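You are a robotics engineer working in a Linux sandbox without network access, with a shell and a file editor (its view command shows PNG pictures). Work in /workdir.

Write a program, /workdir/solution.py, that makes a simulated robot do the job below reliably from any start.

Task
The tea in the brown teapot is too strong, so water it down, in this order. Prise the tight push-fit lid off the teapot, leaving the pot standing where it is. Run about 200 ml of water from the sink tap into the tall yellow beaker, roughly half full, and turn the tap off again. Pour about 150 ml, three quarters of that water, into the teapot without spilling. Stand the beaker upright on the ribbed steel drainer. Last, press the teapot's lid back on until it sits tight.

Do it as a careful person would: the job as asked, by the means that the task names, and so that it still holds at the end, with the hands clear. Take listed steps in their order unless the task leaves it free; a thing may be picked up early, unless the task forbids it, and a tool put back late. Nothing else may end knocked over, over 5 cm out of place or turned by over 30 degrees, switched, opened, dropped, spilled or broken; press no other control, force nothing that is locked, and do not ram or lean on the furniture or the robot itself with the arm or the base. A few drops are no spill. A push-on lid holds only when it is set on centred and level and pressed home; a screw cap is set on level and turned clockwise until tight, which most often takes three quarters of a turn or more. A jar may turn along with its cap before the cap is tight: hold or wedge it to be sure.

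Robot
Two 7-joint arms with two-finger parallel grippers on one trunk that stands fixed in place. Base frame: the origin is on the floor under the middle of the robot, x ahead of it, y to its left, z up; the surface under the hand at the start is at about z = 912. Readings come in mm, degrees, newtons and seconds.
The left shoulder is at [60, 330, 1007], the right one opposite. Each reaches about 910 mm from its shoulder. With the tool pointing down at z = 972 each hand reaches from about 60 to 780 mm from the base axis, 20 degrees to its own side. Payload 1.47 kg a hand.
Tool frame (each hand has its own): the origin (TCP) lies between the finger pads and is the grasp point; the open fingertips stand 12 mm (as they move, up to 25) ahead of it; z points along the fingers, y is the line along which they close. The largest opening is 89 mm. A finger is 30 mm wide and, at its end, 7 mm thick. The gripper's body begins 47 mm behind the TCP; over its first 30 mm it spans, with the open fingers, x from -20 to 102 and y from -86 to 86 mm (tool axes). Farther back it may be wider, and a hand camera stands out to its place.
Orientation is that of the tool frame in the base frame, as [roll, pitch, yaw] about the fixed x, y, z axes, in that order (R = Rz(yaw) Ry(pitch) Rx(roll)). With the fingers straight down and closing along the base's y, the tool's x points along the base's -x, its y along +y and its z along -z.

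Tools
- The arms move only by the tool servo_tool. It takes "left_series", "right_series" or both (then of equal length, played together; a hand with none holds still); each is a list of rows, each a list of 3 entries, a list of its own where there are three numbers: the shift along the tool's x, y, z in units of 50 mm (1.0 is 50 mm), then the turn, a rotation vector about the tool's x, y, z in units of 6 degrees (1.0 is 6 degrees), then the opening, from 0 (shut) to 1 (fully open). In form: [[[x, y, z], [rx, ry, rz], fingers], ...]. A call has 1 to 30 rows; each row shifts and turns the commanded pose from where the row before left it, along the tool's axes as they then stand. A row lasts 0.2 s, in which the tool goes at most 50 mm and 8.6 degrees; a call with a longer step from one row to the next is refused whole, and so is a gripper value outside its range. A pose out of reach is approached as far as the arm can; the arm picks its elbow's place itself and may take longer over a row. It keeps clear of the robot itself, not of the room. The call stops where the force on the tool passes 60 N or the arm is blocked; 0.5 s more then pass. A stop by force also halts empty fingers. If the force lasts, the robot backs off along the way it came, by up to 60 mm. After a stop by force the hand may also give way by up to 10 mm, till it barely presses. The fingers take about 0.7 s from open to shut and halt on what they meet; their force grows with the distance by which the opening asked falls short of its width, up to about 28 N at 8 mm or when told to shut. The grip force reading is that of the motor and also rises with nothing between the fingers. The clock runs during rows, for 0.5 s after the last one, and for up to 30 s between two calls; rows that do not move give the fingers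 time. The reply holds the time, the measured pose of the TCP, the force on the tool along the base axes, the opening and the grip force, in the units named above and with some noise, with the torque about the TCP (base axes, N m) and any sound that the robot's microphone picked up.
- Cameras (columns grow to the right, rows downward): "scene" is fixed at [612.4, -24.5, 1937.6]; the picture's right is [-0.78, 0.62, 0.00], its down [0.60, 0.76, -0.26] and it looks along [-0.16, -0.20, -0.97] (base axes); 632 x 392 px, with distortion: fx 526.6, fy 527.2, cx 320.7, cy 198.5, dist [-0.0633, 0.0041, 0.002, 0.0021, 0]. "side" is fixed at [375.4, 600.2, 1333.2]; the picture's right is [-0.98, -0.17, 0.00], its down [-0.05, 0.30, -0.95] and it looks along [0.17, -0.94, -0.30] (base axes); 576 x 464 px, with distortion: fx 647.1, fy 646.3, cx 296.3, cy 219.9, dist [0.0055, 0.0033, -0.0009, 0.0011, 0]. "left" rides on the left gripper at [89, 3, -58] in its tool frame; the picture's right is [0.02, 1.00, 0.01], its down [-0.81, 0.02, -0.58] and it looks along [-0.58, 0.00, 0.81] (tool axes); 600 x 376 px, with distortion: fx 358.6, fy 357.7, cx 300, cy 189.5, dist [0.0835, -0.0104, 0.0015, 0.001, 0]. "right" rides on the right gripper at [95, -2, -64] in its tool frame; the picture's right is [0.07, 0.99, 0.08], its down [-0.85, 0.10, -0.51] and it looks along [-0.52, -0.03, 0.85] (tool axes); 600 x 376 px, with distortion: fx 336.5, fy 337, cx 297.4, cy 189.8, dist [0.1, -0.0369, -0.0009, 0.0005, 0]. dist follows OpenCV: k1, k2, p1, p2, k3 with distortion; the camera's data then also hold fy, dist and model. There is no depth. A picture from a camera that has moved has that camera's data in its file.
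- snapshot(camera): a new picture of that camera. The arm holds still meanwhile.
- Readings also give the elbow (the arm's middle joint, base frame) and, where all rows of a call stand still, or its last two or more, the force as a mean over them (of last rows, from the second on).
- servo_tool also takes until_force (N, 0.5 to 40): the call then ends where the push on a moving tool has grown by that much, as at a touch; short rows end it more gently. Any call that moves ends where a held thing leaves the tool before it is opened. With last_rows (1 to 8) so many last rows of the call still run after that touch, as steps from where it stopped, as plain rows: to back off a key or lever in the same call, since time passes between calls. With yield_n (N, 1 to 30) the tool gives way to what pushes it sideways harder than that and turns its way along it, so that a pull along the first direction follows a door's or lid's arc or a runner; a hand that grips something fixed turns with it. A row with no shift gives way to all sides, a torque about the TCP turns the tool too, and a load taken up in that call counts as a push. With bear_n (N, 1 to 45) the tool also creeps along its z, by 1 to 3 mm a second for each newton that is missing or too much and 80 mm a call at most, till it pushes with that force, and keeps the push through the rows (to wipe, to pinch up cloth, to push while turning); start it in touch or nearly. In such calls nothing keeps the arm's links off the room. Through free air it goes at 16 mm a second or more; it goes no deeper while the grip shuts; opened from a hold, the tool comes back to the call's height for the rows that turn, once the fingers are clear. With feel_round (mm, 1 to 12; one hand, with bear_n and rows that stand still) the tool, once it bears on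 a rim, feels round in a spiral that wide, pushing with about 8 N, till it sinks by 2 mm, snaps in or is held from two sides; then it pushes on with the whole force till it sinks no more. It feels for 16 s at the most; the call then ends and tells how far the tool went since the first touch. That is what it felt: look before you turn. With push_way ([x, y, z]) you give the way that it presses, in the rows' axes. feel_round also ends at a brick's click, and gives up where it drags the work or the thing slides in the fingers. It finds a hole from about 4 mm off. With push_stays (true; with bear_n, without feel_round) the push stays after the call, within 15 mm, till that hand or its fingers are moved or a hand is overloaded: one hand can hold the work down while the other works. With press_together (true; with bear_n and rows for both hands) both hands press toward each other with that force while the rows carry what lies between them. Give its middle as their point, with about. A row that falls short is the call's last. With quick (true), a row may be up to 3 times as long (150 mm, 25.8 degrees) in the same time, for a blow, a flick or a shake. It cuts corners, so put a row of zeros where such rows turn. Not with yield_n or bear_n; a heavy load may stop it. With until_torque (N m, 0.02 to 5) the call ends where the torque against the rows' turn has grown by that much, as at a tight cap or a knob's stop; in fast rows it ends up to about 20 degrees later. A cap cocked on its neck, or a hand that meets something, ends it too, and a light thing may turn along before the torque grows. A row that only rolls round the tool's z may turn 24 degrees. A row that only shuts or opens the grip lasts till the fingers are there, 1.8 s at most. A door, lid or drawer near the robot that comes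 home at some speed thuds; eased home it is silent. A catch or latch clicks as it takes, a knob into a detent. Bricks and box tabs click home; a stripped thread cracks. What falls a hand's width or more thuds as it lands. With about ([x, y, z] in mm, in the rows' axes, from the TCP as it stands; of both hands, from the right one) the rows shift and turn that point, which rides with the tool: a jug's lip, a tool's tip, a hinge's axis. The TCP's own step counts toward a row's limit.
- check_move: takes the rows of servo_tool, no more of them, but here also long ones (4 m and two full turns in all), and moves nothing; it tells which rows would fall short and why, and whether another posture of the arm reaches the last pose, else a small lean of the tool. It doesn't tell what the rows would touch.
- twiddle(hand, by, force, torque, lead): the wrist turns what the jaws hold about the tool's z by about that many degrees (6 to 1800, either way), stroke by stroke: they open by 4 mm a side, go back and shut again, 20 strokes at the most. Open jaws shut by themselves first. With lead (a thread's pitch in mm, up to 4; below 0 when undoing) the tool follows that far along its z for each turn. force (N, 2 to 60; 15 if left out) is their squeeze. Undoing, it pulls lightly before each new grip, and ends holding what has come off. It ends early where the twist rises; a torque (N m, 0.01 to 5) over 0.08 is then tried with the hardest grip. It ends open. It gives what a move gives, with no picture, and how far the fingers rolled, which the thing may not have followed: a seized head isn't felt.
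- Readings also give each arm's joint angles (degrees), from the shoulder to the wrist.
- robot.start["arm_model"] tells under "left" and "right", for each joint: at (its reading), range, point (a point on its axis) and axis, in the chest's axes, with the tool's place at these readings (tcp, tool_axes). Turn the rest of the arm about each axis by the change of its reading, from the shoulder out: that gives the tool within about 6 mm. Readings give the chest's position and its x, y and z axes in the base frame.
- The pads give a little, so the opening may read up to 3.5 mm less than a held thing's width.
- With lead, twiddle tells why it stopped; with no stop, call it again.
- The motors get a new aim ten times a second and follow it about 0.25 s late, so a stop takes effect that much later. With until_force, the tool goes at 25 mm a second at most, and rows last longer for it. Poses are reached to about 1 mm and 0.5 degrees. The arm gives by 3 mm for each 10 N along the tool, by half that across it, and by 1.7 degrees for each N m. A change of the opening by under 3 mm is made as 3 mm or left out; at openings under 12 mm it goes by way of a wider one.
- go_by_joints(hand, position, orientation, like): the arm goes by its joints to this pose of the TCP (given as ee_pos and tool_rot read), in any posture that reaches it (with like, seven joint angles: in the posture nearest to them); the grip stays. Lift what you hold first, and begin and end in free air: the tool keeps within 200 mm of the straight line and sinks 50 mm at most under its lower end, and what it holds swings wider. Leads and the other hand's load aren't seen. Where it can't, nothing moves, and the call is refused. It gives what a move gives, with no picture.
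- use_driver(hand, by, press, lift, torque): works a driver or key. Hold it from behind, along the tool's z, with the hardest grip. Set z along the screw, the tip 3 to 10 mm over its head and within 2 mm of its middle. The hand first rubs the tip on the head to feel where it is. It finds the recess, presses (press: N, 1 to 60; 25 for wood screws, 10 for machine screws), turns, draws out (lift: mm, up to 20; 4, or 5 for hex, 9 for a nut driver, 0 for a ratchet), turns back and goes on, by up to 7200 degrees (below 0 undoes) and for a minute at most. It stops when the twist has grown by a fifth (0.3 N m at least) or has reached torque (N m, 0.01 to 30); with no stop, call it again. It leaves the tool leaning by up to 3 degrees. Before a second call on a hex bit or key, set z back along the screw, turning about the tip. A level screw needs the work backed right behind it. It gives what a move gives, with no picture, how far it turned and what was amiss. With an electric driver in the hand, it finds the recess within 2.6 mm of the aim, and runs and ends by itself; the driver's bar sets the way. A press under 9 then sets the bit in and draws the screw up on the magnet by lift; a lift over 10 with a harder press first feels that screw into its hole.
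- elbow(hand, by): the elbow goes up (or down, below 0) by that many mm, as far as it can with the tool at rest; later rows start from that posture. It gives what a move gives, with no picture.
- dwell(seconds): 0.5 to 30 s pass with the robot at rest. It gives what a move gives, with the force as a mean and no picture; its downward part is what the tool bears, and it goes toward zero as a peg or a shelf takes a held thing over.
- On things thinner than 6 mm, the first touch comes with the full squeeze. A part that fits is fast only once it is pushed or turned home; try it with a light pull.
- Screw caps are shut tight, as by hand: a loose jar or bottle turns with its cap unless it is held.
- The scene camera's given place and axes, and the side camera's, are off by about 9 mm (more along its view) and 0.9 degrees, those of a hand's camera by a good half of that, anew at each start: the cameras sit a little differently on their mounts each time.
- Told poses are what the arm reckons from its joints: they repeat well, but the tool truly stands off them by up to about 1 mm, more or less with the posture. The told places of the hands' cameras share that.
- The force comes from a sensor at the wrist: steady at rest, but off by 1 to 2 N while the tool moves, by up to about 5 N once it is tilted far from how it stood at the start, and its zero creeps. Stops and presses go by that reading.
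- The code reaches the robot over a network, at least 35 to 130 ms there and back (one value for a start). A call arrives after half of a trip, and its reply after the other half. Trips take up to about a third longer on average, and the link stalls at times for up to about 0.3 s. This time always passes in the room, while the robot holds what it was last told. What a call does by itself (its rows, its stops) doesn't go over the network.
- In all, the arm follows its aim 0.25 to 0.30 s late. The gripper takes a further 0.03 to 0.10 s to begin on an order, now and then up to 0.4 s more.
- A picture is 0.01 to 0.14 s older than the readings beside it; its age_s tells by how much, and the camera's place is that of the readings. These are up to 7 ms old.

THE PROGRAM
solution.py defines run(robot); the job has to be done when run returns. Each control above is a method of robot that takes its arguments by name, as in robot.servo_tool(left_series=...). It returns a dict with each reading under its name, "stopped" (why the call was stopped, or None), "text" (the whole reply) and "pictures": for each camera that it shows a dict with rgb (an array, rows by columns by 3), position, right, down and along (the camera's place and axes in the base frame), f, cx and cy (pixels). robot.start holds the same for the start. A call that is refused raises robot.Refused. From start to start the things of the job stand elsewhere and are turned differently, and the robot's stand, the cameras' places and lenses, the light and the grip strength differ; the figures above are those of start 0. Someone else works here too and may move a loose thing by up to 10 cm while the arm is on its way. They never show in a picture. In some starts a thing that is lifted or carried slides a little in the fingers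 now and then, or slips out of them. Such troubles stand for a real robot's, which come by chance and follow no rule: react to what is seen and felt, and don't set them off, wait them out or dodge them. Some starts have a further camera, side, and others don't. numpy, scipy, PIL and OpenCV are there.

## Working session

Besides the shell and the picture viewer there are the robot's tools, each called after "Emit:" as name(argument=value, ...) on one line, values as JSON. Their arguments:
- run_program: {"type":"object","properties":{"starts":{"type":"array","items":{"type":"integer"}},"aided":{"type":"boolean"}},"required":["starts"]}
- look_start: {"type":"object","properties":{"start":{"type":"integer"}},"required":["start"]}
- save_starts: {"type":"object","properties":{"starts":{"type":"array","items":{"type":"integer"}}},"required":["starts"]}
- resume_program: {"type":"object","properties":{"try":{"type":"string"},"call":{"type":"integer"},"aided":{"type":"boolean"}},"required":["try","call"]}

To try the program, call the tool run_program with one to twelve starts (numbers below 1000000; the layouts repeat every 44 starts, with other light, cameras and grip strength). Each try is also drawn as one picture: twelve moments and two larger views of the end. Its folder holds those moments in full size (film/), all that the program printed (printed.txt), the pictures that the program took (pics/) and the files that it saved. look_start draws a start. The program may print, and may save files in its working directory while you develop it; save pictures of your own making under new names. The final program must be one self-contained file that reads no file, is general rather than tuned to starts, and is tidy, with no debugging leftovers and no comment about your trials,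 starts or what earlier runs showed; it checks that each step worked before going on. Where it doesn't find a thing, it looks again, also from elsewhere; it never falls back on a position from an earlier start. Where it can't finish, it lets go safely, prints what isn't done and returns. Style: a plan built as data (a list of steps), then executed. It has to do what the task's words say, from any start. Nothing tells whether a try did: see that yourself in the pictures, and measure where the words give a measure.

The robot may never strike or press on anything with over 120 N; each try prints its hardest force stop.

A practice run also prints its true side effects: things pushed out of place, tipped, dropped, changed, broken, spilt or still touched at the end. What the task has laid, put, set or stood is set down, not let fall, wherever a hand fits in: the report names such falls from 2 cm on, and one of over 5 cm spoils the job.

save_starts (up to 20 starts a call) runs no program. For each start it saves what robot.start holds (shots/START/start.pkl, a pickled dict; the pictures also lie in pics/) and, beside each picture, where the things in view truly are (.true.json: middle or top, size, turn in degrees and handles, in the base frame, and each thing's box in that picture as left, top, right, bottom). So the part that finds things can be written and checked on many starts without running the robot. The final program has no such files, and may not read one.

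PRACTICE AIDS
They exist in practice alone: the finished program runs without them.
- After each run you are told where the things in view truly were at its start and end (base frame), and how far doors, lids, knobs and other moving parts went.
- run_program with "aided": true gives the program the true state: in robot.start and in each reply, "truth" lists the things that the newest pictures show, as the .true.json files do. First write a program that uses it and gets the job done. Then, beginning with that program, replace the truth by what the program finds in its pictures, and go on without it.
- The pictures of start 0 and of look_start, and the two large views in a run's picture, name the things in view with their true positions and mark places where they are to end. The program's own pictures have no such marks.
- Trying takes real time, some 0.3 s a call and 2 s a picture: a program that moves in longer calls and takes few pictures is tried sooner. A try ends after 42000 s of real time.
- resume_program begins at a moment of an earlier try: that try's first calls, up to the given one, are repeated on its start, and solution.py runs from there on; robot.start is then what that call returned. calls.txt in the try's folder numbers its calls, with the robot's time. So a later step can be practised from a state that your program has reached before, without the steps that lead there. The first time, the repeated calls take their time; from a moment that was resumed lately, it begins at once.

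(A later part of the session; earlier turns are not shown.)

```bash
cd /workdir; cat > dev/ls_truth.py <<'E'
import json,glob,pickle,sys,os
import numpy as np
def truth(s):
    T={}
    for f in glob.glob(f'/workdir/shots/{s}/pics/*.true.json'):
        for t in json.load(open(f))['things']: T[t['name']]=t
    return T
if __name__=='__main__':
  names={}
  for s in sorted(map(int,os.listdir('shots'))):
    T=truth(s); names.update(T)
    d=pickle.load(open(f'shots/{s}/start.pkl','rb'))
    p=T.get('teapot',{});b=T.get('yellow beaker',{});l=T.get('teapot lid',{});sp=T.get('sink tap spout',{});dr=T.get('sink drainer',{})
    I=lambda v:[int(x) for x in v] if v else None
    print(s,'pot',I(p.get('centre')),I(p.get('size')),p.get('yaw'),'bk',I(b.get('centre')),I(b.get('size')),'dr',I(dr.get('top')),dr.get('yaw'),'sp',I(sp.get('pivot')),I(sp.get('handles',[None])[0]),sp.get('now'),'L',I(d['left_ee_pos']),'R',I(d['right_ee_pos']), 'side' in d['pictures'])
  for n in names.values(): print(n)
E
python3 dev/ls_truth.py
cat > dev/mont.py <<'E'
import cv2,sys,numpy as np
def montage(files,cols,out,w=None,labels=None):
    ims=[cv2.imread(f) if isinstance(f,str) else f for f in files]
    ims=[i if i is not None else np.zeros((300,500,3),np.uint8) for i in ims]
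    W=w or ims[0].shape[1]; H=int(W*ims[0].shape[0]/ims[0].shape[1])
    ims=[cv2.resize(i,(W,H),interpolation=cv2.INTER_AREA if W<i.shape[1] else cv2.INTER_CUBIC) for i in ims]
    for k,i in enumerate(ims):
        cv2.putText(i,str(labels[k] if labels else k),(4,18),0,0.6,(0,0,255),2)
    while len(ims)%cols: ims.append(np.zeros_like(ims[0]))
    cv2.imwrite(out,np.vstack([np.hstack(ims[i:i+cols]) for i in range(0,len(ims),cols)]))
E
python3 -c "
import sys;sys.path.insert(0,'dev')
from mont import *
montage([f'shots/{s}/pics/000_scene.png' for s in range(1,13)],3,'/tmp/m_scene.png',600,list(range(1,13)))
montage([f'shots/{s}/pics/000_side.png' for s in range(1,13)],4,'/tmp/m_side.png',480,list(range(1,13)))
"
```

```text
0 pot [615, -184, 973] [254, 149, 122] -90.0 bk [404, -196, 974] [74, 70, 125] dr [567, -274, 912] -97.0 sp [790, -112, 1006] [697, 42, 1124] -52.0 L [459, 56, 1240] R [260, -186, 1313] True
1 pot [617, -188, 964] [254, 149, 122] -6.0 bk [606, -53, 966] [74, 70, 125] dr None None sp None None None L [312, 71, 1232] R [313, -236, 1267] True
2 pot [583, -207, 970] [254, 149, 122] -5.0 bk [495, -44, 971] [74, 70, 125] dr None None sp [792, -44, 1003] [694, 107, 1121] -52.0 L [313, 65, 1237] R [320, -226, 1289] True
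3 pot [527, -192, 960] [254, 149, 122] 7.0 bk [547, -27, 962] [74, 70, 125] dr [619, -139, 899] -83.0 sp [798, 70, 993] [672, 198, 1112] -52.0 L [315, 59, 1227] R [284, -146, 1310] True
4 pot [577, -98, 970] [254, 149, 122] 13.0 bk [455, 54, 971] [74, 70, 125] dr None None sp [826, 89, 1003] [706, 223, 1121] -52.0 L [360, 152, 1237] R [288, -138, 1278] True
5 pot [553, -66, 968] [254, 149, 122] 87.0 bk [743, 22, 969] [74, 70, 125] dr [687, -154, 907] -83.0 sp None None None L [361, 148, 1235] R [281, -152, 1312] True
6 pot [511, -134, 974] [254, 149, 122] 3.0 bk [711, 32, 975] [74, 70, 125] dr [626, -121, 913] -86.0 sp None None None L [312, 72, 1284] R [325, -217, 1241] True
7 pot [677, -203, 974] [254, 149, 122] -179.0 bk [582, -26, 975] [74, 70, 125] dr [629, -204, 913] -90.0 sp [831, -17, 1007] [720, 125, 1125] -52.0 L [389, 44, 1292] R [315, -231, 1266] True
8 pot [598, -81, 960] [254, 149, 122] -95.0 bk [392, -8, 961] [74, 70, 125] dr [583, -151, 899] -85.0 sp [768, 53, 993] [646, 185, 1111] -52.0 L [383, 82, 1227] R [358, -156, 1255] True
9 pot [689, -138, 964] [254, 149, 122] 7.0 bk [471, -55, 965] [74, 70, 125] dr [648, -160, 902] -91.0 sp [854, 24, 997] [746, 168, 1115] -52.0 L [377, 103, 1231] R [284, -147, 1288] True
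10 pot [579, -227, 964] [254, 149, 122] 177.0 bk [418, -70, 965] [74, 70, 125] dr [559, -209, 902] -89.0 sp [758, -18, 997] [645, 122, 1115] -52.0 L [390, 29, 1284] R [299, -253, 1262] True
11 pot [572, -236, 975] [254, 149, 122] -168.0 bk [580, -54, 977] [74, 70, 125] dr [588, -214, 914] -89.0 sp [787, -23, 1009] [674, 117, 1127] -52.0 L [387, 59, 1242] R [239, -214, 1325] True
12 pot [510, -140, 974] [254, 149, 122] 122.0 bk [731, -36, 975] [74, 70, 125] dr [598, -198, 913] -91.0 sp None None None L [309, 84, 1277] R [330, -210, 1241] True
13 pot [574, -180, 960] [254, 149, 122] -10.0 bk [634, -24, 961] [74, 70, 125] dr None None sp [824, 7, 993] [720, 154, 1111] -52.0 L [387, 53, 1290] R [307, -242, 1253] True
14 pot [616, -237, 966] [254, 149, 122] -6.0 bk [470, -53, 968] [74, 70, 125] dr [583, -241, 905] -96.0 sp None None None L [315, 53, 1258] R [256, -191, 1320] True
15 pot [678, -269, 973] [254, 149, 122] -179.0 bk [523, -59, 974] [74, 70, 125] dr None None sp None None None L [314, 60, 1240] R [314, -234, 1239] True
16 pot [558, -240, 966] [254, 149, 122] -6.0 bk [725, -96, 968] [74, 70, 125] dr None None sp None None None L [314, 61, 1233] R [293, -258, 1266] True
17 pot [675, -220, 962] [254, 149, 122] 75.0 bk [468, -91, 963] [74, 70, 125] dr [606, -279, 901] -96.0 sp [827, -113, 995] [732, 39, 1113] -52.0 L [461, 25, 1229] R [255, -193, 1329] True
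18 pot [620, -116, 961] [254, 149, 122] 5.0 bk [409, -68, 962] [74, 70, 125] dr [576, -142, 900] -91.0 sp [782, 41, 994] [674, 185, 1112] -52.0 L [311, 78, 1275] R [354, -166, 1268] True
19 pot [568, -136, 969] [254, 149, 122] -79.0 bk [406, -132, 970] [74, 70, 125] dr None None sp [775, 36, 1002] [659, 173, 1120] -52.0 L [313, 69, 1266] R [267, -176, 1312] True
20 pot [735, -213, 974] [254, 149, 122] 172.0 bk [466, -81, 974] [74, 70, 125] dr [584, -252, 912] -96.0 sp None None None L [313, 65, 1241] R [321, -223, 1269] True
21 pot [658, -169, 965] [254, 149, 122] 11.0 bk [449, -162, 966] [74, 70, 125] dr [626, -174, 904] -93.0 sp [837, 4, 998] [733, 151, 1116] -52.0 L [379, 98, 1232] R [338, -197, 1232] True
22 pot [596, -147, 977] [254, 149, 122] -1.0 bk [513, 7, 978] [74, 70, 125] dr None None sp [802, 28, 1010] [694, 173, 1128] -52.0 L [367, 136, 1243] R [325, -218, 1287] True
23 pot [571, -213, 964] [254, 149, 122] 2.0 bk [555, -6, 965] [74, 70, 125] dr [554, -174, 903] -88.0 sp [750, 21, 997] [634, 159, 1115] -52.0 L [387, 59, 1231] R [279, -155, 1286] True
24 pot [517, -207, 970] [254, 149, 122] -1.0 bk [398, -63, 972] [74, 70, 125] dr None None sp [777, -32, 1004] [669, 112, 1122] -52.0 L [315, 57, 1238] R [329, -211, 1281] True
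25 pot [611, -236, 960] [254, 149, 122] 179.0 bk [596, -67, 962] [74, 70, 125] dr None None sp None None None L [316, 52, 1228] R [303, -248, 1283] True
26 pot [403, -151, 977] [254, 149, 122] 102.0 bk [578, -220, 978] [74, 70, 125] dr [558, -226, 916] -91.0 sp [764, -43, 1010] [656, 101, 1128] -52.0 L [462, 19, 1244] R [303, -246, 1244] False
27 pot [666, -113, 974] [254, 149, 122] -2.0 bk [578, 60, 975] [74, 70, 125] dr [621, -107, 912] -86.0 sp None None None L [291, 132, 1315] R [337, -198, 1241] True
28 pot [498, -297, 971] [254, 149, 122] -5.0 bk [477, -70, 972] [74, 70, 125] dr [599, -264, 910] -95.0 sp [817, -95, 1004] [720, 56, 1122] -52.0 L [461, 39, 1238] R [270, -284, 1286] True
29 pot [466, -63, 978] [254, 149, 122] 92.0 bk [644, -221, 979] [74, 70, 125] dr [625, -157, 917] -92.0 sp None None None L [316, 51, 1245] R [272, -169, 1318] True
30 pot [681, -139, 972] [254, 149, 122] -164.0 bk [510, 16, 974] [74, 70, 125] dr [655, -149, 911] -86.0 sp [844, 51, 1006] [725, 185, 1124] -52.0 L [374, 115, 1240] R [338, -196, 1272] True
31 pot [635, -232, 978] [254, 149, 122] -2.0 bk [525, -65, 979] [74, 70, 125] dr None None sp [833, -58, 1011] [726, 87, 1129] -52.0 L [388, 49, 1293] R [291, -261, 1279] True
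32 pot [553, -243, 979] [254, 149, 122] -4.0 bk [467, -67, 980] [74, 70, 125] dr [601, -226, 918] -94.0 sp None None None L [314, 66, 1289] R [309, -239, 1291] True
33 pot [444, -188, 978] [254, 149, 122] -3.0 bk [544, -26, 979] [74, 70, 125] dr [581, -201, 917] -93.0 sp [791, -23, 1011] [686, 124, 1129] -52.0 L [314, 61, 1245] R [333, -205, 1245] True
34 pot [598, -207, 961] [254, 149, 122] 176.0 bk [398, -167, 963] [74, 70, 125] dr [582, -210, 900] -90.0 sp [784, -23, 995] [673, 119, 1113] -52.0 L [460, 41, 1229] R [287, -265, 1251] True
35 pot [614, -198, 961] [254, 149, 122] 6.0 bk [634, -51, 963] [74, 70, 125] dr [572, -221, 900] -93.0 sp [784, -45, 995] [682, 103, 1113] -52.0 L [461, 41, 1229] R [304, -245, 1250] True
36 pot [510, -299, 976] [254, 149, 122] 174.0 bk [720, -270, 978] [74, 70, 125] dr [581, -266, 915] -96.0 sp None None None L [320, -9, 1268] R [280, -273, 1243] True
37 pot [517, -196, 974] [254, 149, 122] 155.0 bk [453, -8, 975] [74, 70, 125] dr None None sp [776, -31, 1007] [681, 122, 1125] -52.0 L [312, 72, 1276] R [266, -178, 1321] True
38 pot [455, -84, 978] [254, 149, 122] 144.0 bk [686, 22, 980] [74, 70, 125] dr [585, -157, 917] -88.0 sp [780, 38, 1011] [664, 175, 1129] -52.0 L [299, 115, 1281] R [330, -210, 1246] True
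39 pot [612, -104, 975] [254, 149, 122] -77.0 bk [439, -42, 976] [74, 70, 125] dr [531, -205, 914] -95.0 sp [748, -35, 1008] [649, 116, 1126] -52.0 L [314, 59, 1242] R [348, -178, 1242] True
40 pot [655, -173, 964] [254, 149, 122] -2.0 bk [499, 7, 965] [74, 70, 125] dr [628, -180, 902] -92.0 sp None None None L [316, 49, 1256] R [347, -181, 1263] True
41 pot [666, -113, 971] [254, 149, 122] 1.0 bk [462, -125, 973] [74, 70, 125] dr [627, -198, 910] -89.0 sp [824, -6, 1005] [710, 133, 1123] -52.0 L [372, 120, 1238] R [309, -240, 1260] True
42 pot [674, -155, 966] [254, 149, 122] 5.0 bk [804, 24, 969] [74, 70, 125] dr None None sp None None None L [308, 87, 1256] R [346, -183, 1233] True
43 pot [686, -156, 965] [254, 149, 122] -92.0 bk [527, -68, 966] [74, 70, 125] dr [617, -216, 904] -92.0 sp None None None L [314, 60, 1257] R [325, -216, 1232] True
44 pot [615, -184, 973] [254, 149, 122] -90.0 bk [404, -196, 974] [74, 70, 125] dr [567, -274, 912] -97.0 sp [790, -112, 1006] [697, 42, 1124] -52.0 L [460, 46, 1240] R [247, -202, 1303] True
45 pot [617, -188, 964] [254, 149, 122] -6.0 bk [606, -53, 966] [74, 70, 125] dr None None sp [832, -30, 997] [736, 123, 1116] -52.0 L [376, 104, 1232] R [262, -183, 1320] True
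46 pot [583, -207, 970] [254, 149, 122] -5.0 bk [495, -44, 971] [74, 70, 125] dr None None sp None None None L [315, 57, 1284] R [269, -172, 1312] True
47 pot [527, -192, 960] [254, 149, 122] 7.0 bk [547, -27, 962] [74, 70, 125] dr [619, -139, 899] -83.0 sp [798, 70, 993] [672, 198, 1112] -52.0 L [383, 80, 1227] R [324, -219, 1228] True
48 pot [577, -98, 970] [254, 149, 122] 13.0 bk [455, 54, 971] [74, 70, 125] dr [636, -111, 909] -86.0 sp [826, 89, 1003] [706, 223, 1121] -52.0 L [366, 136, 1238] R [358, -160, 1238] True
49 pot [553, -66, 968] [254, 149, 122] 87.0 bk [743, 22, 969] [74, 70, 125] dr [687, -154, 907] -83.0 sp None None None L [310, 77, 1282] R [352, -169, 1235] True
50 pot [511, -134, 974] [254, 149, 122] 3.0 bk [711, 32, 975] [74, 70, 125] dr [626, -121, 913] -86.0 sp None None None L [304, 97, 1287] R [326, -217, 1283] True
51 pot [677, -203, 974] [254, 149, 122] -179.0 bk [582, -26, 975] [74, 70, 125] dr [629, -204, 913] -90.0 sp None None None L [315, 56, 1241] R [318, -228, 1241] True
88 pot [615, -184, 973] [254, 149, 122] -90.0 bk [404, -196, 974] [74, 70, 125] dr [567, -273, 912] -97.0 sp [790, -112, 1006] [697, 43, 1124] -52.0 L [462, 21, 1240] R [286, -268, 1241] True
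89 pot [617, -188, 964] [254, 149, 122] -6.0 bk [606, -53, 966] [74, 70, 125] dr None None sp [832, -30, 997] [736, 123, 1116] -52.0 L [460, 48, 1231] R [252, -197, 1311] True
90 pot [583, -207, 970] [254, 149, 122] -5.0 bk [495, -44, 971] [74, 70, 125] dr None None sp None None None L [317, 43, 1306] R [273, -166, 1323] True
91 pot [527, -191, 960] [254, 149, 122] 7.0 bk [547, -27, 962] [74, 70, 125] dr [619, -139, 899] -83.0 sp [798, 70, 993] [672, 198, 1112] -52.0 L [309, 84, 1248] R [339, -193, 1280] True
132 pot [615, -184, 973] [254, 149, 122] -90.0 bk [404, -196, 974] [74, 70, 125] dr [567, -274, 912] -97.0 sp [790, -112, 1006] [697, 42, 1124] -52.0 L [462, 14, 1240] R [257, -192, 1331] True
133 pot [617, -188, 964] [254, 149, 122] -6.0 bk [606, -53, 966] [74, 70, 125] dr None None sp [832, -30, 997] [736, 123, 1116] -52.0 L [377, 102, 1232] R [325, -216, 1263] True
176 pot [615, -184, 973] [254, 149, 122] -90.0 bk [404, -196, 974] [74, 70, 125] dr [567, -274, 912] -97.0 sp [790, -112, 1006] [697, 42, 1124] -52.0 L [461, 41, 1240] R [272, -280, 1240] True
177 pot [617, -188, 964] [254, 149, 122] -6.0 bk [606, -53, 966] [74, 70, 125] dr None None sp None None None L [314, 63, 1280] R [313, -235, 1291] True
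{'name': 'teapot', 'centre': [617.0, -188.0, 964.0], 'size': [254.0, 149.0, 122.0], 'yaw': -6.0, 'tilt': 0, 'foot_top_z': [903.0, 1025.0], 'box': [118, 206, 213, 279]}
{'name': 'yellow beaker', 'centre': [606.0, -53.0, 966.0], 'size': [74.0, 70.0, 125.0], 'yaw': 63.0, 'tilt': 0, 'foot_top_z': [903.0, 1028.0], 'box': [214, 213, 265, 293]}
{'name': 'sink drainer', 'top': [567.0, -274.0, 912.0], 'size': [395.0, 400.0], 'yaw': -97.0}
{'name': 'sink tap spout', 'centre': [752.0, -49.0, 1165.0], 'handles': [[697.0, 42.0, 1124.0]], 'moves': 'turns', 'axis': [0.0, 0.0, 1.0], 'pivot': [790.0, -112.0, 1006.0], 'now': -52.0, 'shut_open': [0.0, 60.0], 'box': [148, 326, 300, 385]}
{'name': 'teapot lid', 'centre': [619.0, -189.0, 1039.0], 'size': [86.0, 86.0, 34.0], 'yaw': -6.0, 'tilt': 0, 'foot_top_z': [1022.0, 1056.0], 'box': [124, 263, 179, 305]}
{'name': 'washing up liquid bottle', 'centre': [837.0, 50.0, 1038.0], 'size': [80.0, 53.0, 243.0], 'yaw': -81.0, 'tilt': 1, 'foot_top_z': [916.0, 1160.0], 'box': [262, 306, 319, 383]}
{'name': 'dinner plate', 'centre': [592.0, -425.0, 1034.0], 'size': [250.0, 250.0, 22.0], 'yaw': -96.0, 'tilt': 76, 'foot_top_z': [910.0, 1158.0], 'box': [-21, 200, 16, 212]}
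{'name': 'steel side plate', 'centre': [588.0, -465.0, 1023.0], 'size': [230.0, 230.0, 22.0], 'yaw': -96.0, 'tilt': 75, 'foot_top_z': [909.0, 1137.0]}
{'name': 'washing up liquid bottle cap', 'centre': [894.0, 116.0, 1147.0], 'size': [30.0, 30.0, 16.0], 'yaw': -50.0, 'tilt': 0, 'foot_top_z': [1138.0, 1155.0]}
{'name': 'sink tap lever', 'centre': [783.0, -171.0, 986.0], 'handles': [[782.0, -176.0, 1051.0]], 'moves': 'turns', 'axis': [-0.12, -0.99, 0.0], 'pivot': [785.0, -157.0, 966.0], 'now': 0.0, 'shut_open': [0.0, 40.0], 'box': [162, 342, 190, 380]}
{'name': 'hand wash bottle cap', 'centre': [836.0, 225.0, 1160.0], 'size': [30.0, 30.0, 16.0], 'yaw': -87.0, 'tilt': 0, 'foot_top_z': [1152.0, 1168.0]}
```

View /tmp/m_scene.png

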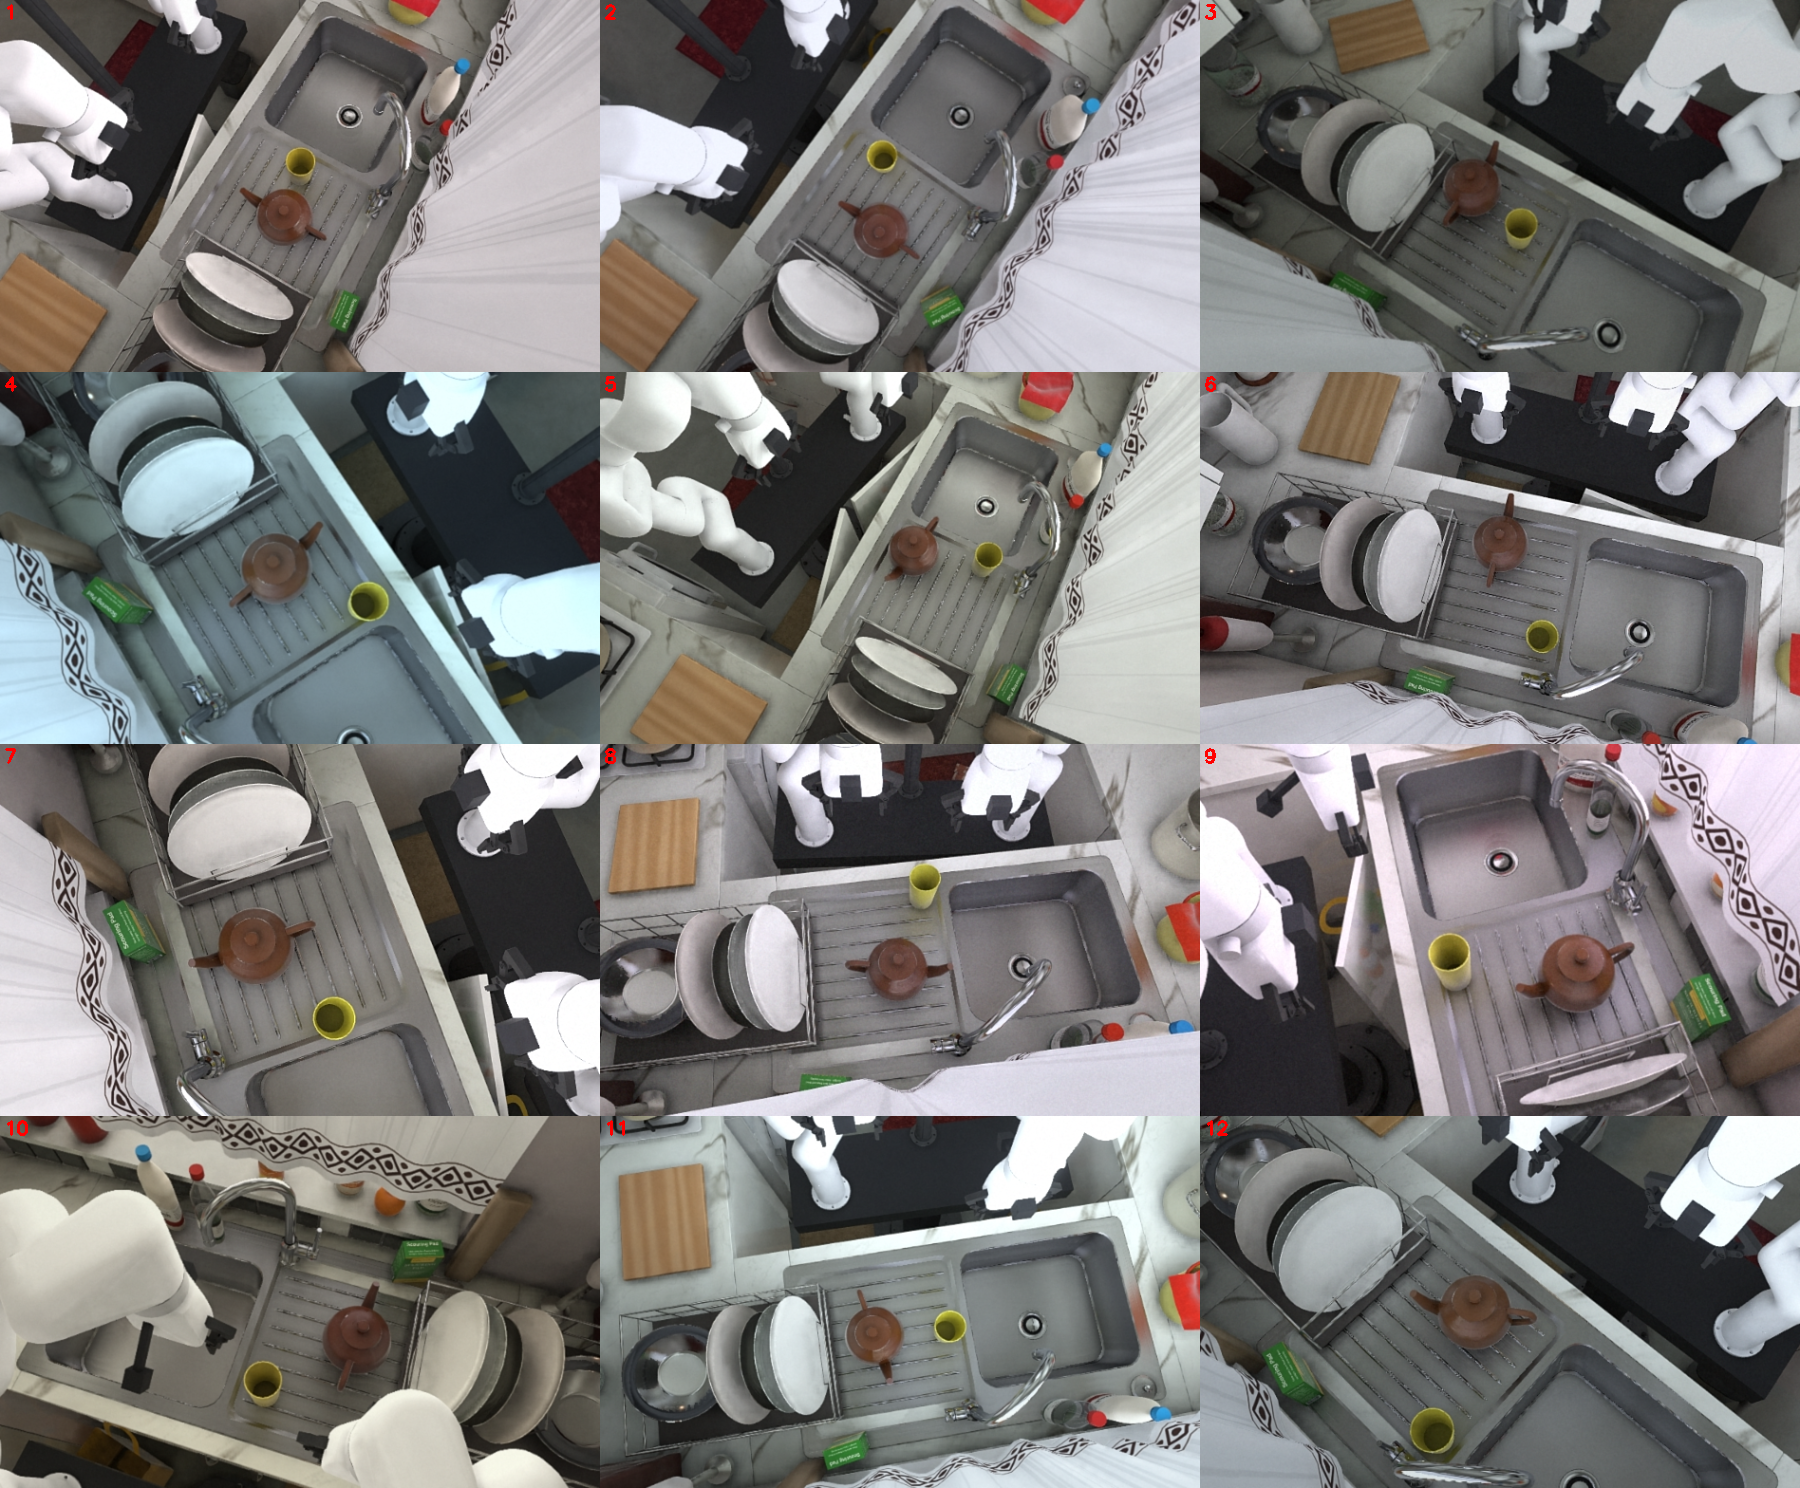

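View /tmp/m_side.png

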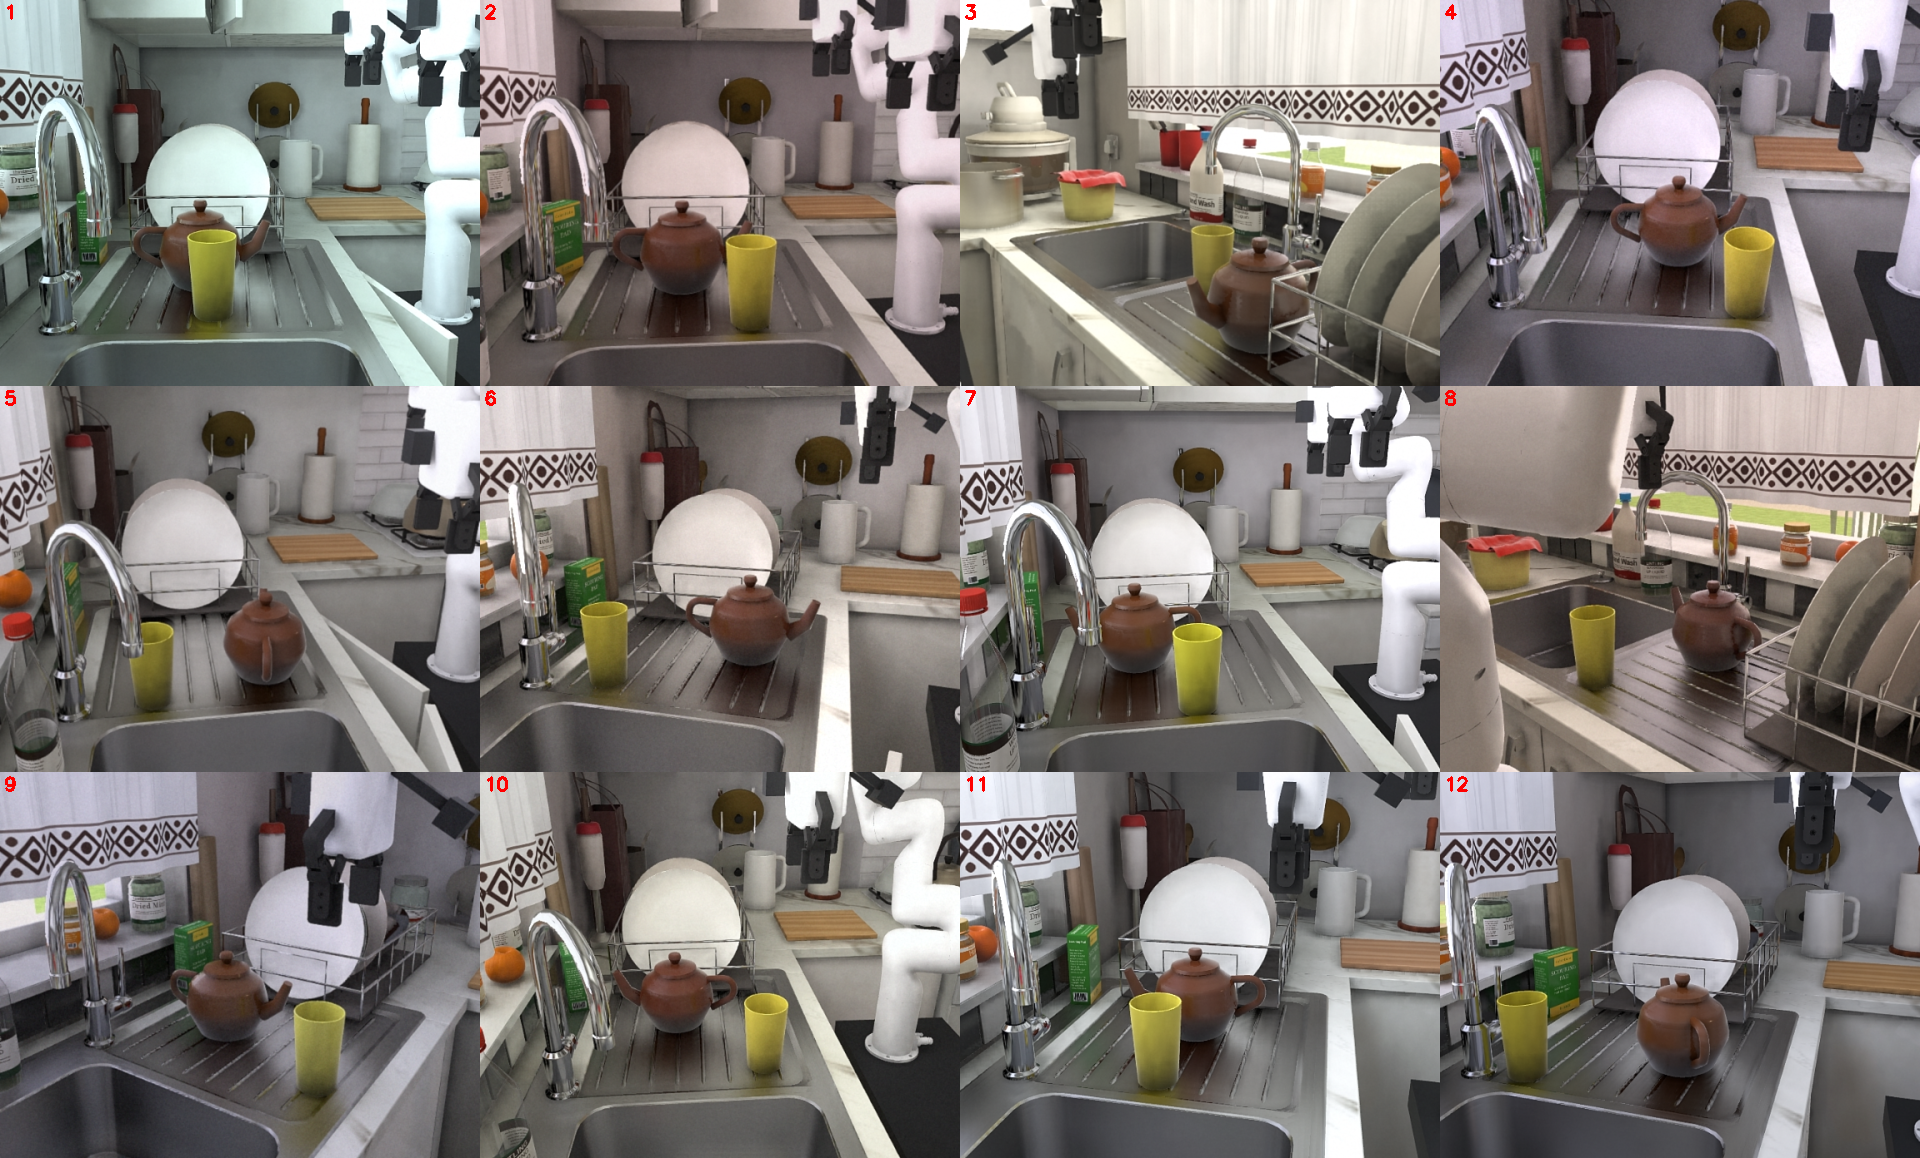

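```bash
cd /workdir; cat > dev/lib0.py <<'E'
import numpy as np, pickle, time
from scipy.spatial.transform import Rotation as Rot
np.set_printoptions(precision=2,suppress=True,linewidth=200)
def pose(p,R):
    T=np.eye(4);T[:3,:3]=R;T[:3,3]=p;return T
def rv(v): return Rot.from_rotvec(np.radians(v)).as_matrix()
def aim(az,pitch,roll=0):
    """z points along azimuth az, pitch below horizontal; roll 0: x (camera) is up"""
    a,p=np.radians([az,pitch])
    z=np.array([np.cos(a)*np.cos(p),np.sin(a)*np.cos(p),-np.sin(p)])
    x=np.array([np.cos(a)*np.sin(p),np.sin(a)*np.sin(p),np.cos(p)])
    return np.c_[x,np.cross(z,x),z]@rv([0,0,roll])
class Bot:
    def __init__(s,robot):
        s.r=robot; s.last=dict(robot.start); s.open={h:min(1,s.last[h+'_grip_width']/88.8) for h in('left','right')}; s.log=[]; s.shots=[]
        s.truth={}
        s.note(robot.start,'start')
    def note(s,rep,tag):
        s.last.update({k:v for k,v in rep.items()}); s.rep=rep
        for t in rep.get('truth') or []: s.truth[t['name']]=t
        s.log.append((tag,{k:v for k,v in rep.items() if k!='pictures'}))
        return rep
    def T(s,h): return pose(s.last[h+'_ee_pos'],Rot.from_euler('xyz',s.last[h+'_tool_rot'],degrees=True).as_matrix())
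    def rows(s,T0,Ts,op):
        out=[]
        for T in Ts:
            D=np.linalg.inv(T0)@T; T0=T
            out.append([(D[:3,3]/50).tolist(),(np.degrees(Rot.from_matrix(D[:3,:3]).as_rotvec())/6).tolist(),float(op)])
        return out
    def line(s,A,B,mm=45,deg=8):
        w=Rot.from_matrix(A[:3,:3].T@B[:3,:3]).as_rotvec()
        n=max(1,int(np.ceil(max(np.linalg.norm(B[:3,3]-A[:3,3])/mm,np.degrees(np.linalg.norm(w))/deg))))
        return [pose(A[:3,3]+(B[:3,3]-A[:3,3])*k/n,A[:3,:3]@Rot.from_rotvec(w*k/n).as_matrix()) for k in range(1,n+1)]
    def move(s,h,p=None,R=None,op=None,mm=45,deg=8,still=0,**kw):
        A=s.T(h); B=pose(A[:3,3] if p is None else p,A[:3,:3] if R is None else R)
        if op is not None: s.open[h]=op
        rows=s.rows(A,s.line(A,B,mm,deg)+[B]*still,s.open[h])
        for i in range(0,len(rows),30):
            rep=s.note(s.r.servo_tool(**{h+'_series':rows[i:i+30]},**kw),('move',h,B))
            if rep['stopped']: break
        E=s.T(h)
        print('move',h,B[:3,3],'err',E[:3,3]-B[:3,3],round(np.degrees(Rot.from_matrix(E[:3,:3].T@B[:3,:3]).magnitude()),2),'q',rep[h+'_joint angles'],'F',rep[h+'_contact_force'],'w',rep[h+'_grip_width'],rep['stopped'],'t',rep['t'])
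        return rep
    def grip(s,h,op,**kw):
        s.open[h]=op
        rep=s.note(s.r.servo_tool(**{h+'_series':[[[0,0,0],[0,0,0],op]]*3},**kw),('grip',h,op))
        print('grip',h,rep[h+'_ee_pos'],rep[h+'_grip_width'],rep[h+'_grasp_force'],rep[h+'_contact_force'],rep['stopped'])
        return rep
    def snap(s,c):
        rep=s.note(s.r.snapshot(camera=c),('snap',c))
        s.shots.append(dict(cam=c,pic=rep['pictures'][c],TL=s.T('left'),TR=s.T('right'),wl=s.last['left_grip_width'],wr=s.last['right_grip_width'],ql=s.last['left_joint angles'],qr=s.last['right_joint angles'],truth=rep.get('truth')))
        return rep
    def save(s):
        pickle.dump((s.log,s.shots),open('data.pkl','wb'))
E
cat > dev/e1.py <<'E'
def run(robot):
    b=Bot(robot)
    print([a for a in dir(robot) if not a.startswith('_')])
    try:
        lid=b.truth['teapot lid']; k=np.array(lid['centre']); k[2]=lid['foot_top_z'][1]
        rep=b.move('left',[420,250,1250])
        print(rep['text'], list(rep), list(rep['pictures']))
        b.move('right',k+[-120,0,160]); b.snap('right')
        print(b.rep['text'],list(b.rep))
        b.move('right',k+[0,0,100]); b.snap('right')
        b.move('right',k+[0,0,40]); b.snap('right'); b.snap('side')
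        b.grip('right',0); b.snap('right'); b.snap('side')
        b.move('right',R=aim(90,90,180)); b.snap('right'); b.snap('side')
        b.grip('right',1); b.snap('right'); b.snap('side')
        rep=robot.check_move(right_series=[[[0,0,-1],[0,0,0],1],[[0,10,0],[0,0,0],1],[[0,-20,0],[0,0,0],1]]); print(rep)
        b.grip('right',0.5)
        b.move('right',R=aim(0,90,180))
        b.move('right',k+[0,0,2],mm=10,until_force=5); b.snap('right'); b.snap('side')
        b.grip('right',0); b.snap('right'); b.snap('side')
        rep=robot.dwell(seconds=1); print({k:v for k,v in rep.items() if k!='truth'})
        for i in range(8):
            rep=b.note(robot.servo_tool(right_series=[[[0,0,-1/50],[0,0,0],0]]+[[[0,0,0],[0,0,0],0]]*3),'up')
            print(rep['right_ee_pos'],rep['right_contact_force'],rep['right_ft_torque'],rep['right_grip_width'],rep['stopped'])
        print(rep['text'])
        b.snap('side'); print(b.truth['teapot'],b.truth['teapot lid'])
    finally: b.save()
E
cat dev/lib0.py dev/e1.py > solution.py
```

```text
(no output)
```

Emit:
run_program(starts=[0], aided=true)

```text
start 0: the program ran to its end; ended at 39 s after 36 calls; force stops 0; side effects: steel basin was pushed out of place; teapot/cap is still touched; picture: runs/004_start0/film.png
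truly, at the start (base frame, mm): teapot middle [615.0, -184.0, 973.0], turned -90.0 degrees; yellow beaker middle [404.0, -196.0, 974.0], turned 179.0 degrees; sink drainer top [567.0, -274.0, 912.0], turned -97.0 degrees; sink tap spout middle [752.0, -49.0, 1165.0], turned to -52.0 degrees (shut 0.0, open 60.0); teapot lid middle [615.0, -186.0, 1048.0], turned -90.0 degrees; washing up liquid bottle middle [837.0, 50.0, 1038.0], turned -81.0 degrees
truly, at the end (base frame, mm): teapot middle [615.0, -184.0, 973.0], turned -90.0 degrees; yellow beaker middle [404.0, -196.0, 974.0], turned 179.0 degrees; sink drainer top [567.0, -274.0, 912.0], turned -97.0 degrees; teapot lid middle [615.0, -186.0, 1052.0], turned -90.0 degrees; sink tap lever middle [783.0, -171.0, 986.0], turned to 0.0 degrees (shut 0.0, open 40.0); sink tap spout middle [752.0, -49.0, 1165.0], turned to -52.0 degrees (shut 0.0, open 60.0); scouring pad box middle [793.0, -401.0, 981.0], turned -104.0 degrees; dinner plate middle [551.0, -482.0, 1053.0], turned -94.0 degrees; orange middle [907.0, -328.0, 1056.0]; honey jar middle [942.0, -220.0, 1072.0], turned -119.0 degrees; washing up liquid bottle middle [837.0, 50.0, 1038.0], turned -81.0 degrees; honey jar lid middle [942.0, -220.0, 1115.0], turned -119.0 degrees; dinner plate middle [549.0, -522.0, 1042.0], turned -94.0 degrees; steel side plate middle [546.0, -561.0, 1032.0], turned -94.0 degrees; narrow serving board middle [814.0, -528.0, 1070.0], turned -97.0 degrees; dried mint jar middle [932.0, -426.0, 1095.0], turned -112.0 degrees
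truly, parts that move: sink tap spout turns from 0 (shut) to 60 (open) degrees: -52 at the start, -52 to -52 on the way, -52 at the end; sink tap lever turns from 0 (shut) to 40 (open) degrees: 0 at the start, 0 to 0 on the way, 0 at the end
_tool_rot': [-180.0, 0.0, -179.9], 'left_contact_force': [0.2, 0.2, 0.3], 'left_mean force': [-0.01, -0.07, 0.1], 'left_ft_torque': [-0.02, 0.04, 0.0], 'left_grip_width': 88.8, 'left_grasp_force': 0.0, 'left_joint angles': [10.8, -10.3, 1.6, 79.9, 0.3, 110.4, -167.5], 'left_elbow': [58.9, 329.0, 1304.8], 'right_ee_pos': [614.8, -185.5, 1068.8], 'right_tool_rot': [179.8, -0.1, -179.6], 'right_contact_force': [0.1, 0.7, 3.9], 'right_mean force': [0.18, 0.84, 4.19], 'right_ft_torque': [-0.13, -0.08, 0.01], 'right_grip_width': 24.4, 'right_grasp_force': 27.8, 'right_joint angles': [-24.8, 74.2, 122.1, 68.3, -85.4, 125.1, -130.8], 'right_elbow': [328.0, -404.9, 1113.2], 'chest position': [-0.3, -0.0, 1006.9], 'chest axes': [[1.0, 0.0, 0.0001], [0.0, 1.0, -0.0001], [-0.0001, 0.0001, 1.0]], 'pictures': {}}
[615.5, -186.2, 1069.0] [0.0, 0.2, 2.9] [-0.07, -0.02, 0.01] 24.4 None
[615.4, -186.1, 1069.4] [-0.4, 0.3, 1.3] [-0.04, -0.06, 0.01] 24.4 None
[615.1, -185.8, 1070.1] [-0.4, 0.2, 0.8] [-0.03, -0.03, 0.0] 24.4 None
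[615.3, -185.8, 1071.2] [0.2, 0.2, 1.2] [-0.01, 0.03, 0.0] 24.4 None
[615.2, -185.8, 1071.3] [-0.2, -0.1, 0.4] [0.0, -0.03, 0.0] 24.4 None
[615.3, -186.2, 1072.5] [-0.1, 0.1, -0.5] [-0.01, -0.01, 0.0] 24.4 None
[615.2, -185.9, 1073.4] [-0.1, -0.2, -0.5] [0.03, -0.01, 0.0] 24.4 None
[615.4, -186.1, 1074.6] [0.3, 0.0, -0.6] [-0.01, 0.05, 0.01] 24.4 None
t: 38.9
left_ee_pos: [420.6, 248.9, 1249.7]
left_tool_rot: [-180.0, 0.0, -179.9]
left_contact_force: [0.1, 0.1, 0.4]
left_mean force: [0.08, -0.02, 0.19]
left_ft_torque: [-0.01, 0.01, 0.0]
left_grip_width: 88.8
left_grasp_force: 0.1
left_joint angles: [10.8, -10.3, 1.6, 79.9, 0.3, 110.4, -167.5]
left_elbow: [58.9, 329.0, 1304.8]
right_ee_pos: [615.4, -186.1, 1074.6]
right_tool_rot: [179.8, -0.2, -179.7]
right_contact_force: [0.3, 0.0, -0.6]
right_mean force: [0.01, 0.05, -0.61]
right_ft_torque: [-0.01, 0.05, 0.01]
right_grip_width: 24.4
right_grasp_force: 28.1
right_joint angles: [-24.3, 73.3, 122.0, 66.9, -85.1, 125.3, -131.2]
right_elbow: [326.9, -402.0, 1118.2]
right joints allow a turn about the tool's z of: [310.0, -40.0]
chest position: [-0.2, -0.1, 1006.9]
chest axes: [[1.0, 0.0, 0.0], [0.0, 1.0, 0.0], [0.0, 0.0, 1.0]]
{'name': 'teapot', 'centre': [615.0, -184.0, 973.0], 'size': [254.0, 149.0, 122.0], 'yaw': -90.0, 'tilt': 0, 'foot_top_z': [912.0, 1034.0]} {'name': 'teapot lid', 'centre': [615.0, -186.0, 1052.0], 'size': [86.0, 86.0, 34.0], 'yaw': -90.0, 'tilt': 0, 'foot_top_z': [1035.0, 1069.0]}
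```

```bash
cd /workdir; ls runs/004_start0 runs/004_start0/pics; cat runs/004_start0/calls.txt | cut -c1-150 | head -20; grep -v '^left_\|^right_\|^chest' runs/004_start0/printed.txt | cut -c1-900 | head -30
```

```text
runs/004_start0:
calls.txt
data.pkl
film
film.png
pics
printed.txt
solution.py

runs/004_start0/pics:
000_left.json
000_left.png
000_right.json
000_right.png
000_scene.json
000_scene.png
000_side.json
000_side.png
004_right.json
004_right.png
006_right.json
006_right.png
008_right.json
008_right.png
009_side.json
009_side.png
012_right.json
012_right.png
013_side.json
013_side.png
015_right.json
015_right.png
016_side.json
016_side.png
019_right.json
019_right.png
020_side.json
020_side.png
026_right.json
026_right.png
027_side.json
027_side.png
029_right.json
029_right.png
030_side.json
030_side.png
042_side.json
042_side.png
1 2.4 s servo_tool
2 5.0 s servo_tool
3 5.2 s snapshot
4 6.8 s servo_tool
5 6.9 s snapshot
6 8.7 s servo_tool
7 8.9 s snapshot
8 9.1 s snapshot
9 10.9 s servo_tool
10 11.1 s snapshot
11 11.3 s snapshot
12 14.2 s servo_tool
13 14.3 s snapshot
14 14.5 s snapshot
15 17.1 s servo_tool
16 17.3 s snapshot
17 17.4 s snapshot
18 17.6 s check_move
19 19.2 s servo_tool
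20 21.1 s servo_tool
['Refused', 'start']
move left [ 420.  250. 1250.] err [ 0.5 -0.8 -0.2] 0.0 q [10.7, -10.3, 1.5, 79.9, 0.3, 110.4, -167.6] F [0.1, -0.1, 0.0] w 88.8 None t 2.4
t: 2.4
left joints allow a turn about the tool's z of: [10.0, -350.0]
move right [ 495. -186. 1225.] err [-0.9  0.8  0.5] 0.0 q [48.8, 6.1, -34.2, 67.1, 3.6, 107.7, -164.1] F [0.0, 0.2, -0.1] w 88.8 None t 5.0
taken ['stopped', 'text', 'taken', 'truth', 'pictures']
move right [ 615. -186. 1165.] err [ 0.6 -0.5 -0.8] 0.1 q [28.8, 33.7, -32.4, 39.9, 18.4, 109.8, -172.5] F [0.1, -0.3, 0.1] w 88.8 None t 6.8
move right [ 615. -186. 1105.] err [-0.1  0.1  1. ] 0.1 q [39.6, 25.6, -37.5, 64.9, 15.3, 94.1, -173.8] F [0.0, 0.2, 0.0] w 88.8 None t 8.7
grip right [615.0, -185.9, 1105.9] 0.0 22.7 [0.1, 0.1, 0.1] None
move right [ 615.  -185.9 1105.9] err [-0.4  1.8 -0.4] 48.5 q [-20.3, 69.2, 122.7, 59.5, -86.4, 128.0, -174.9] F [-0.2, -0.3, -0.3] w 0.0 None t 14.2
grip right [614.4, -186.1, 1105.2] 88.8 0.2 [-0.1, 0.2, 0.1] None
{'stopped': None, 'text': 'right hand would fall short: row 1, 3 (row 1: joint 7 at its end (1 is at the shoulder); short by 47.0 mm and 0.0 degrees; no clear posture reaches the last pose from here)', 'right hand would fall short': 'row 1, 3 (row 1: joint 7 at its end (1 is at the shoulder); short by 47.0 mm and 0.0 degrees; no clear posture reaches the last pose from here)', 'truth': [{'name': 'teapot', 'centre': [615.0, -184.0, 973.0], 'size': [254.0, 149.0, 122.0], 'yaw': -90.0, 'tilt': 0, 'foot_top_z': [912.0, 1034.0]}, {'name': 'yellow beaker', 'centre': [404.0, -196.0, 974.0], 'size': [74.0, 70.0, 125.0], 'yaw': 179.0, 'tilt': 0, 'foot_top_z': [912.0, 1037.0]}, {'name': 'sink drainer', 'top': [567.0, -274.0, 912.0], 'size': [395.0, 400.0], 'yaw': -97.0}, {'name': 'teapot lid',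 'centre': [615.0, -186.0, 1048.0], 'size': [86.0, 86.0, 34.0], 'yaw': -90.0, 'tilt': 0, 'foot_top_z': [10
grip right [614.5, -186.2, 1105.2] 44.9 0.1 [0.0, 0.0, -0.2] None
move right [ 614.5 -186.2 1105.2] err [0.3 0.2 0. ] 0.25 q [-21.0, 68.3, 121.1, 59.5, -84.6, 127.0, -133.9] F [0.1, -0.1, -0.2] w 44.9 None t 21.1
move right [ 615. -186. 1067.] err [0.3 0.  0. ] 0.2 q [-24.8, 74.4, 122.0, 68.5, -85.5, 125.1, -130.7] F [-0.2, -0.2, 0.1] w 44.9 None t 23.3
grip right [614.9, -185.6, 1068.8] 24.4 28.4 [0.1, 0.6, 3.9] None
{'stopped': None, 'text': 't: 27.3\nleft_ee_pos: [420.5, 249.0, 1249.7]\nleft_tool_rot: [-180.0, 0.0, -179.9]\nleft_contact_force: [0.2, 0.2, 0.3]\nleft_mean force: [-0.01, -0.07, 0.1]\nleft_ft_torque: [-0.02, 0.04, 0.0]\nleft_grip_width: 88.8\nleft_grasp_force: 0.0\nleft_joint angles: [10.8, -10.3, 1.6, 79.9, 0.3, 110.4, -167.5]\nleft_elbow: [58.9, 329.0, 1304.8]\nright_ee_pos: [614.8, -185.5, 1068.8]\nright_tool_rot: [179.8, -0.1, -179.6]\nright_contact_force: [0.1, 0.7, 3.9]\nright_mean force: [0.18, 0.84, 4.19]\nright_ft_torque: [-0.13, -0.08, 0.01]\nright_grip_width: 24.4\nright_grasp_force: 27.8\nright_joint angles: [-24.8, 74.2, 122.1, 68.3, -85.4, 125.1, -130.8]\nright_elbow: [328.0, -404.9, 1113.2]\nchest position: [-0.3, -0.0, 1006.9]\nchest axes: [[1.0, 0.0, 0.0001], [0.0, 1.0, -0.0001], [-0.0001, 0.0001, 1.0]]', 't': 27.3, 'left_ee_pos': [420.5, 249.0, 1249.7], 'left_tool_rot
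[615.5, -186.2, 1069.0] [0.0, 0.2, 2.9] [-0.07, -0.02, 0.01] 24.4 None
[615.4, -186.1, 1069.4] [-0.4, 0.3, 1.3] [-0.04, -0.06, 0.01] 24.4 None
[615.1, -185.8, 1070.1] [-0.4, 0.2, 0.8] [-0.03, -0.03, 0.0] 24.4 None
[615.3, -185.8, 1071.2] [0.2, 0.2, 1.2] [-0.01, 0.03, 0.0] 24.4 None
[615.2, -185.8, 1071.3] [-0.2, -0.1, 0.4] [0.0, -0.03, 0.0] 24.4 None
[615.3, -186.2, 1072.5] [-0.1, 0.1, -0.5] [-0.01, -0.01, 0.0] 24.4 None
[615.2, -185.9, 1073.4] [-0.1, -0.2, -0.5] [0.03, -0.01, 0.0] 24.4 None
[615.4, -186.1, 1074.6] [0.3, 0.0, -0.6] [-0.01, 0.05, 0.01] 24.4 None
t: 38.9
right joints allow a turn about the tool's z of: [310.0, -40.0]
{'name': 'teapot', 'centre': [615.0, -184.0, 973.0], 'size': [254.0, 149.0, 122.0], 'yaw': -90.0, 'tilt': 0, 'foot_top_z': [912.0, 1034.0]} {'name': 'teapot lid', 'centre': [615.0, -186.0, 1052.0], 'size': [86.0, 86.0, 34.0], 'yaw': -90.0, 'tilt': 0, 'foot_top_z': [1035.0, 1069.0]}
```

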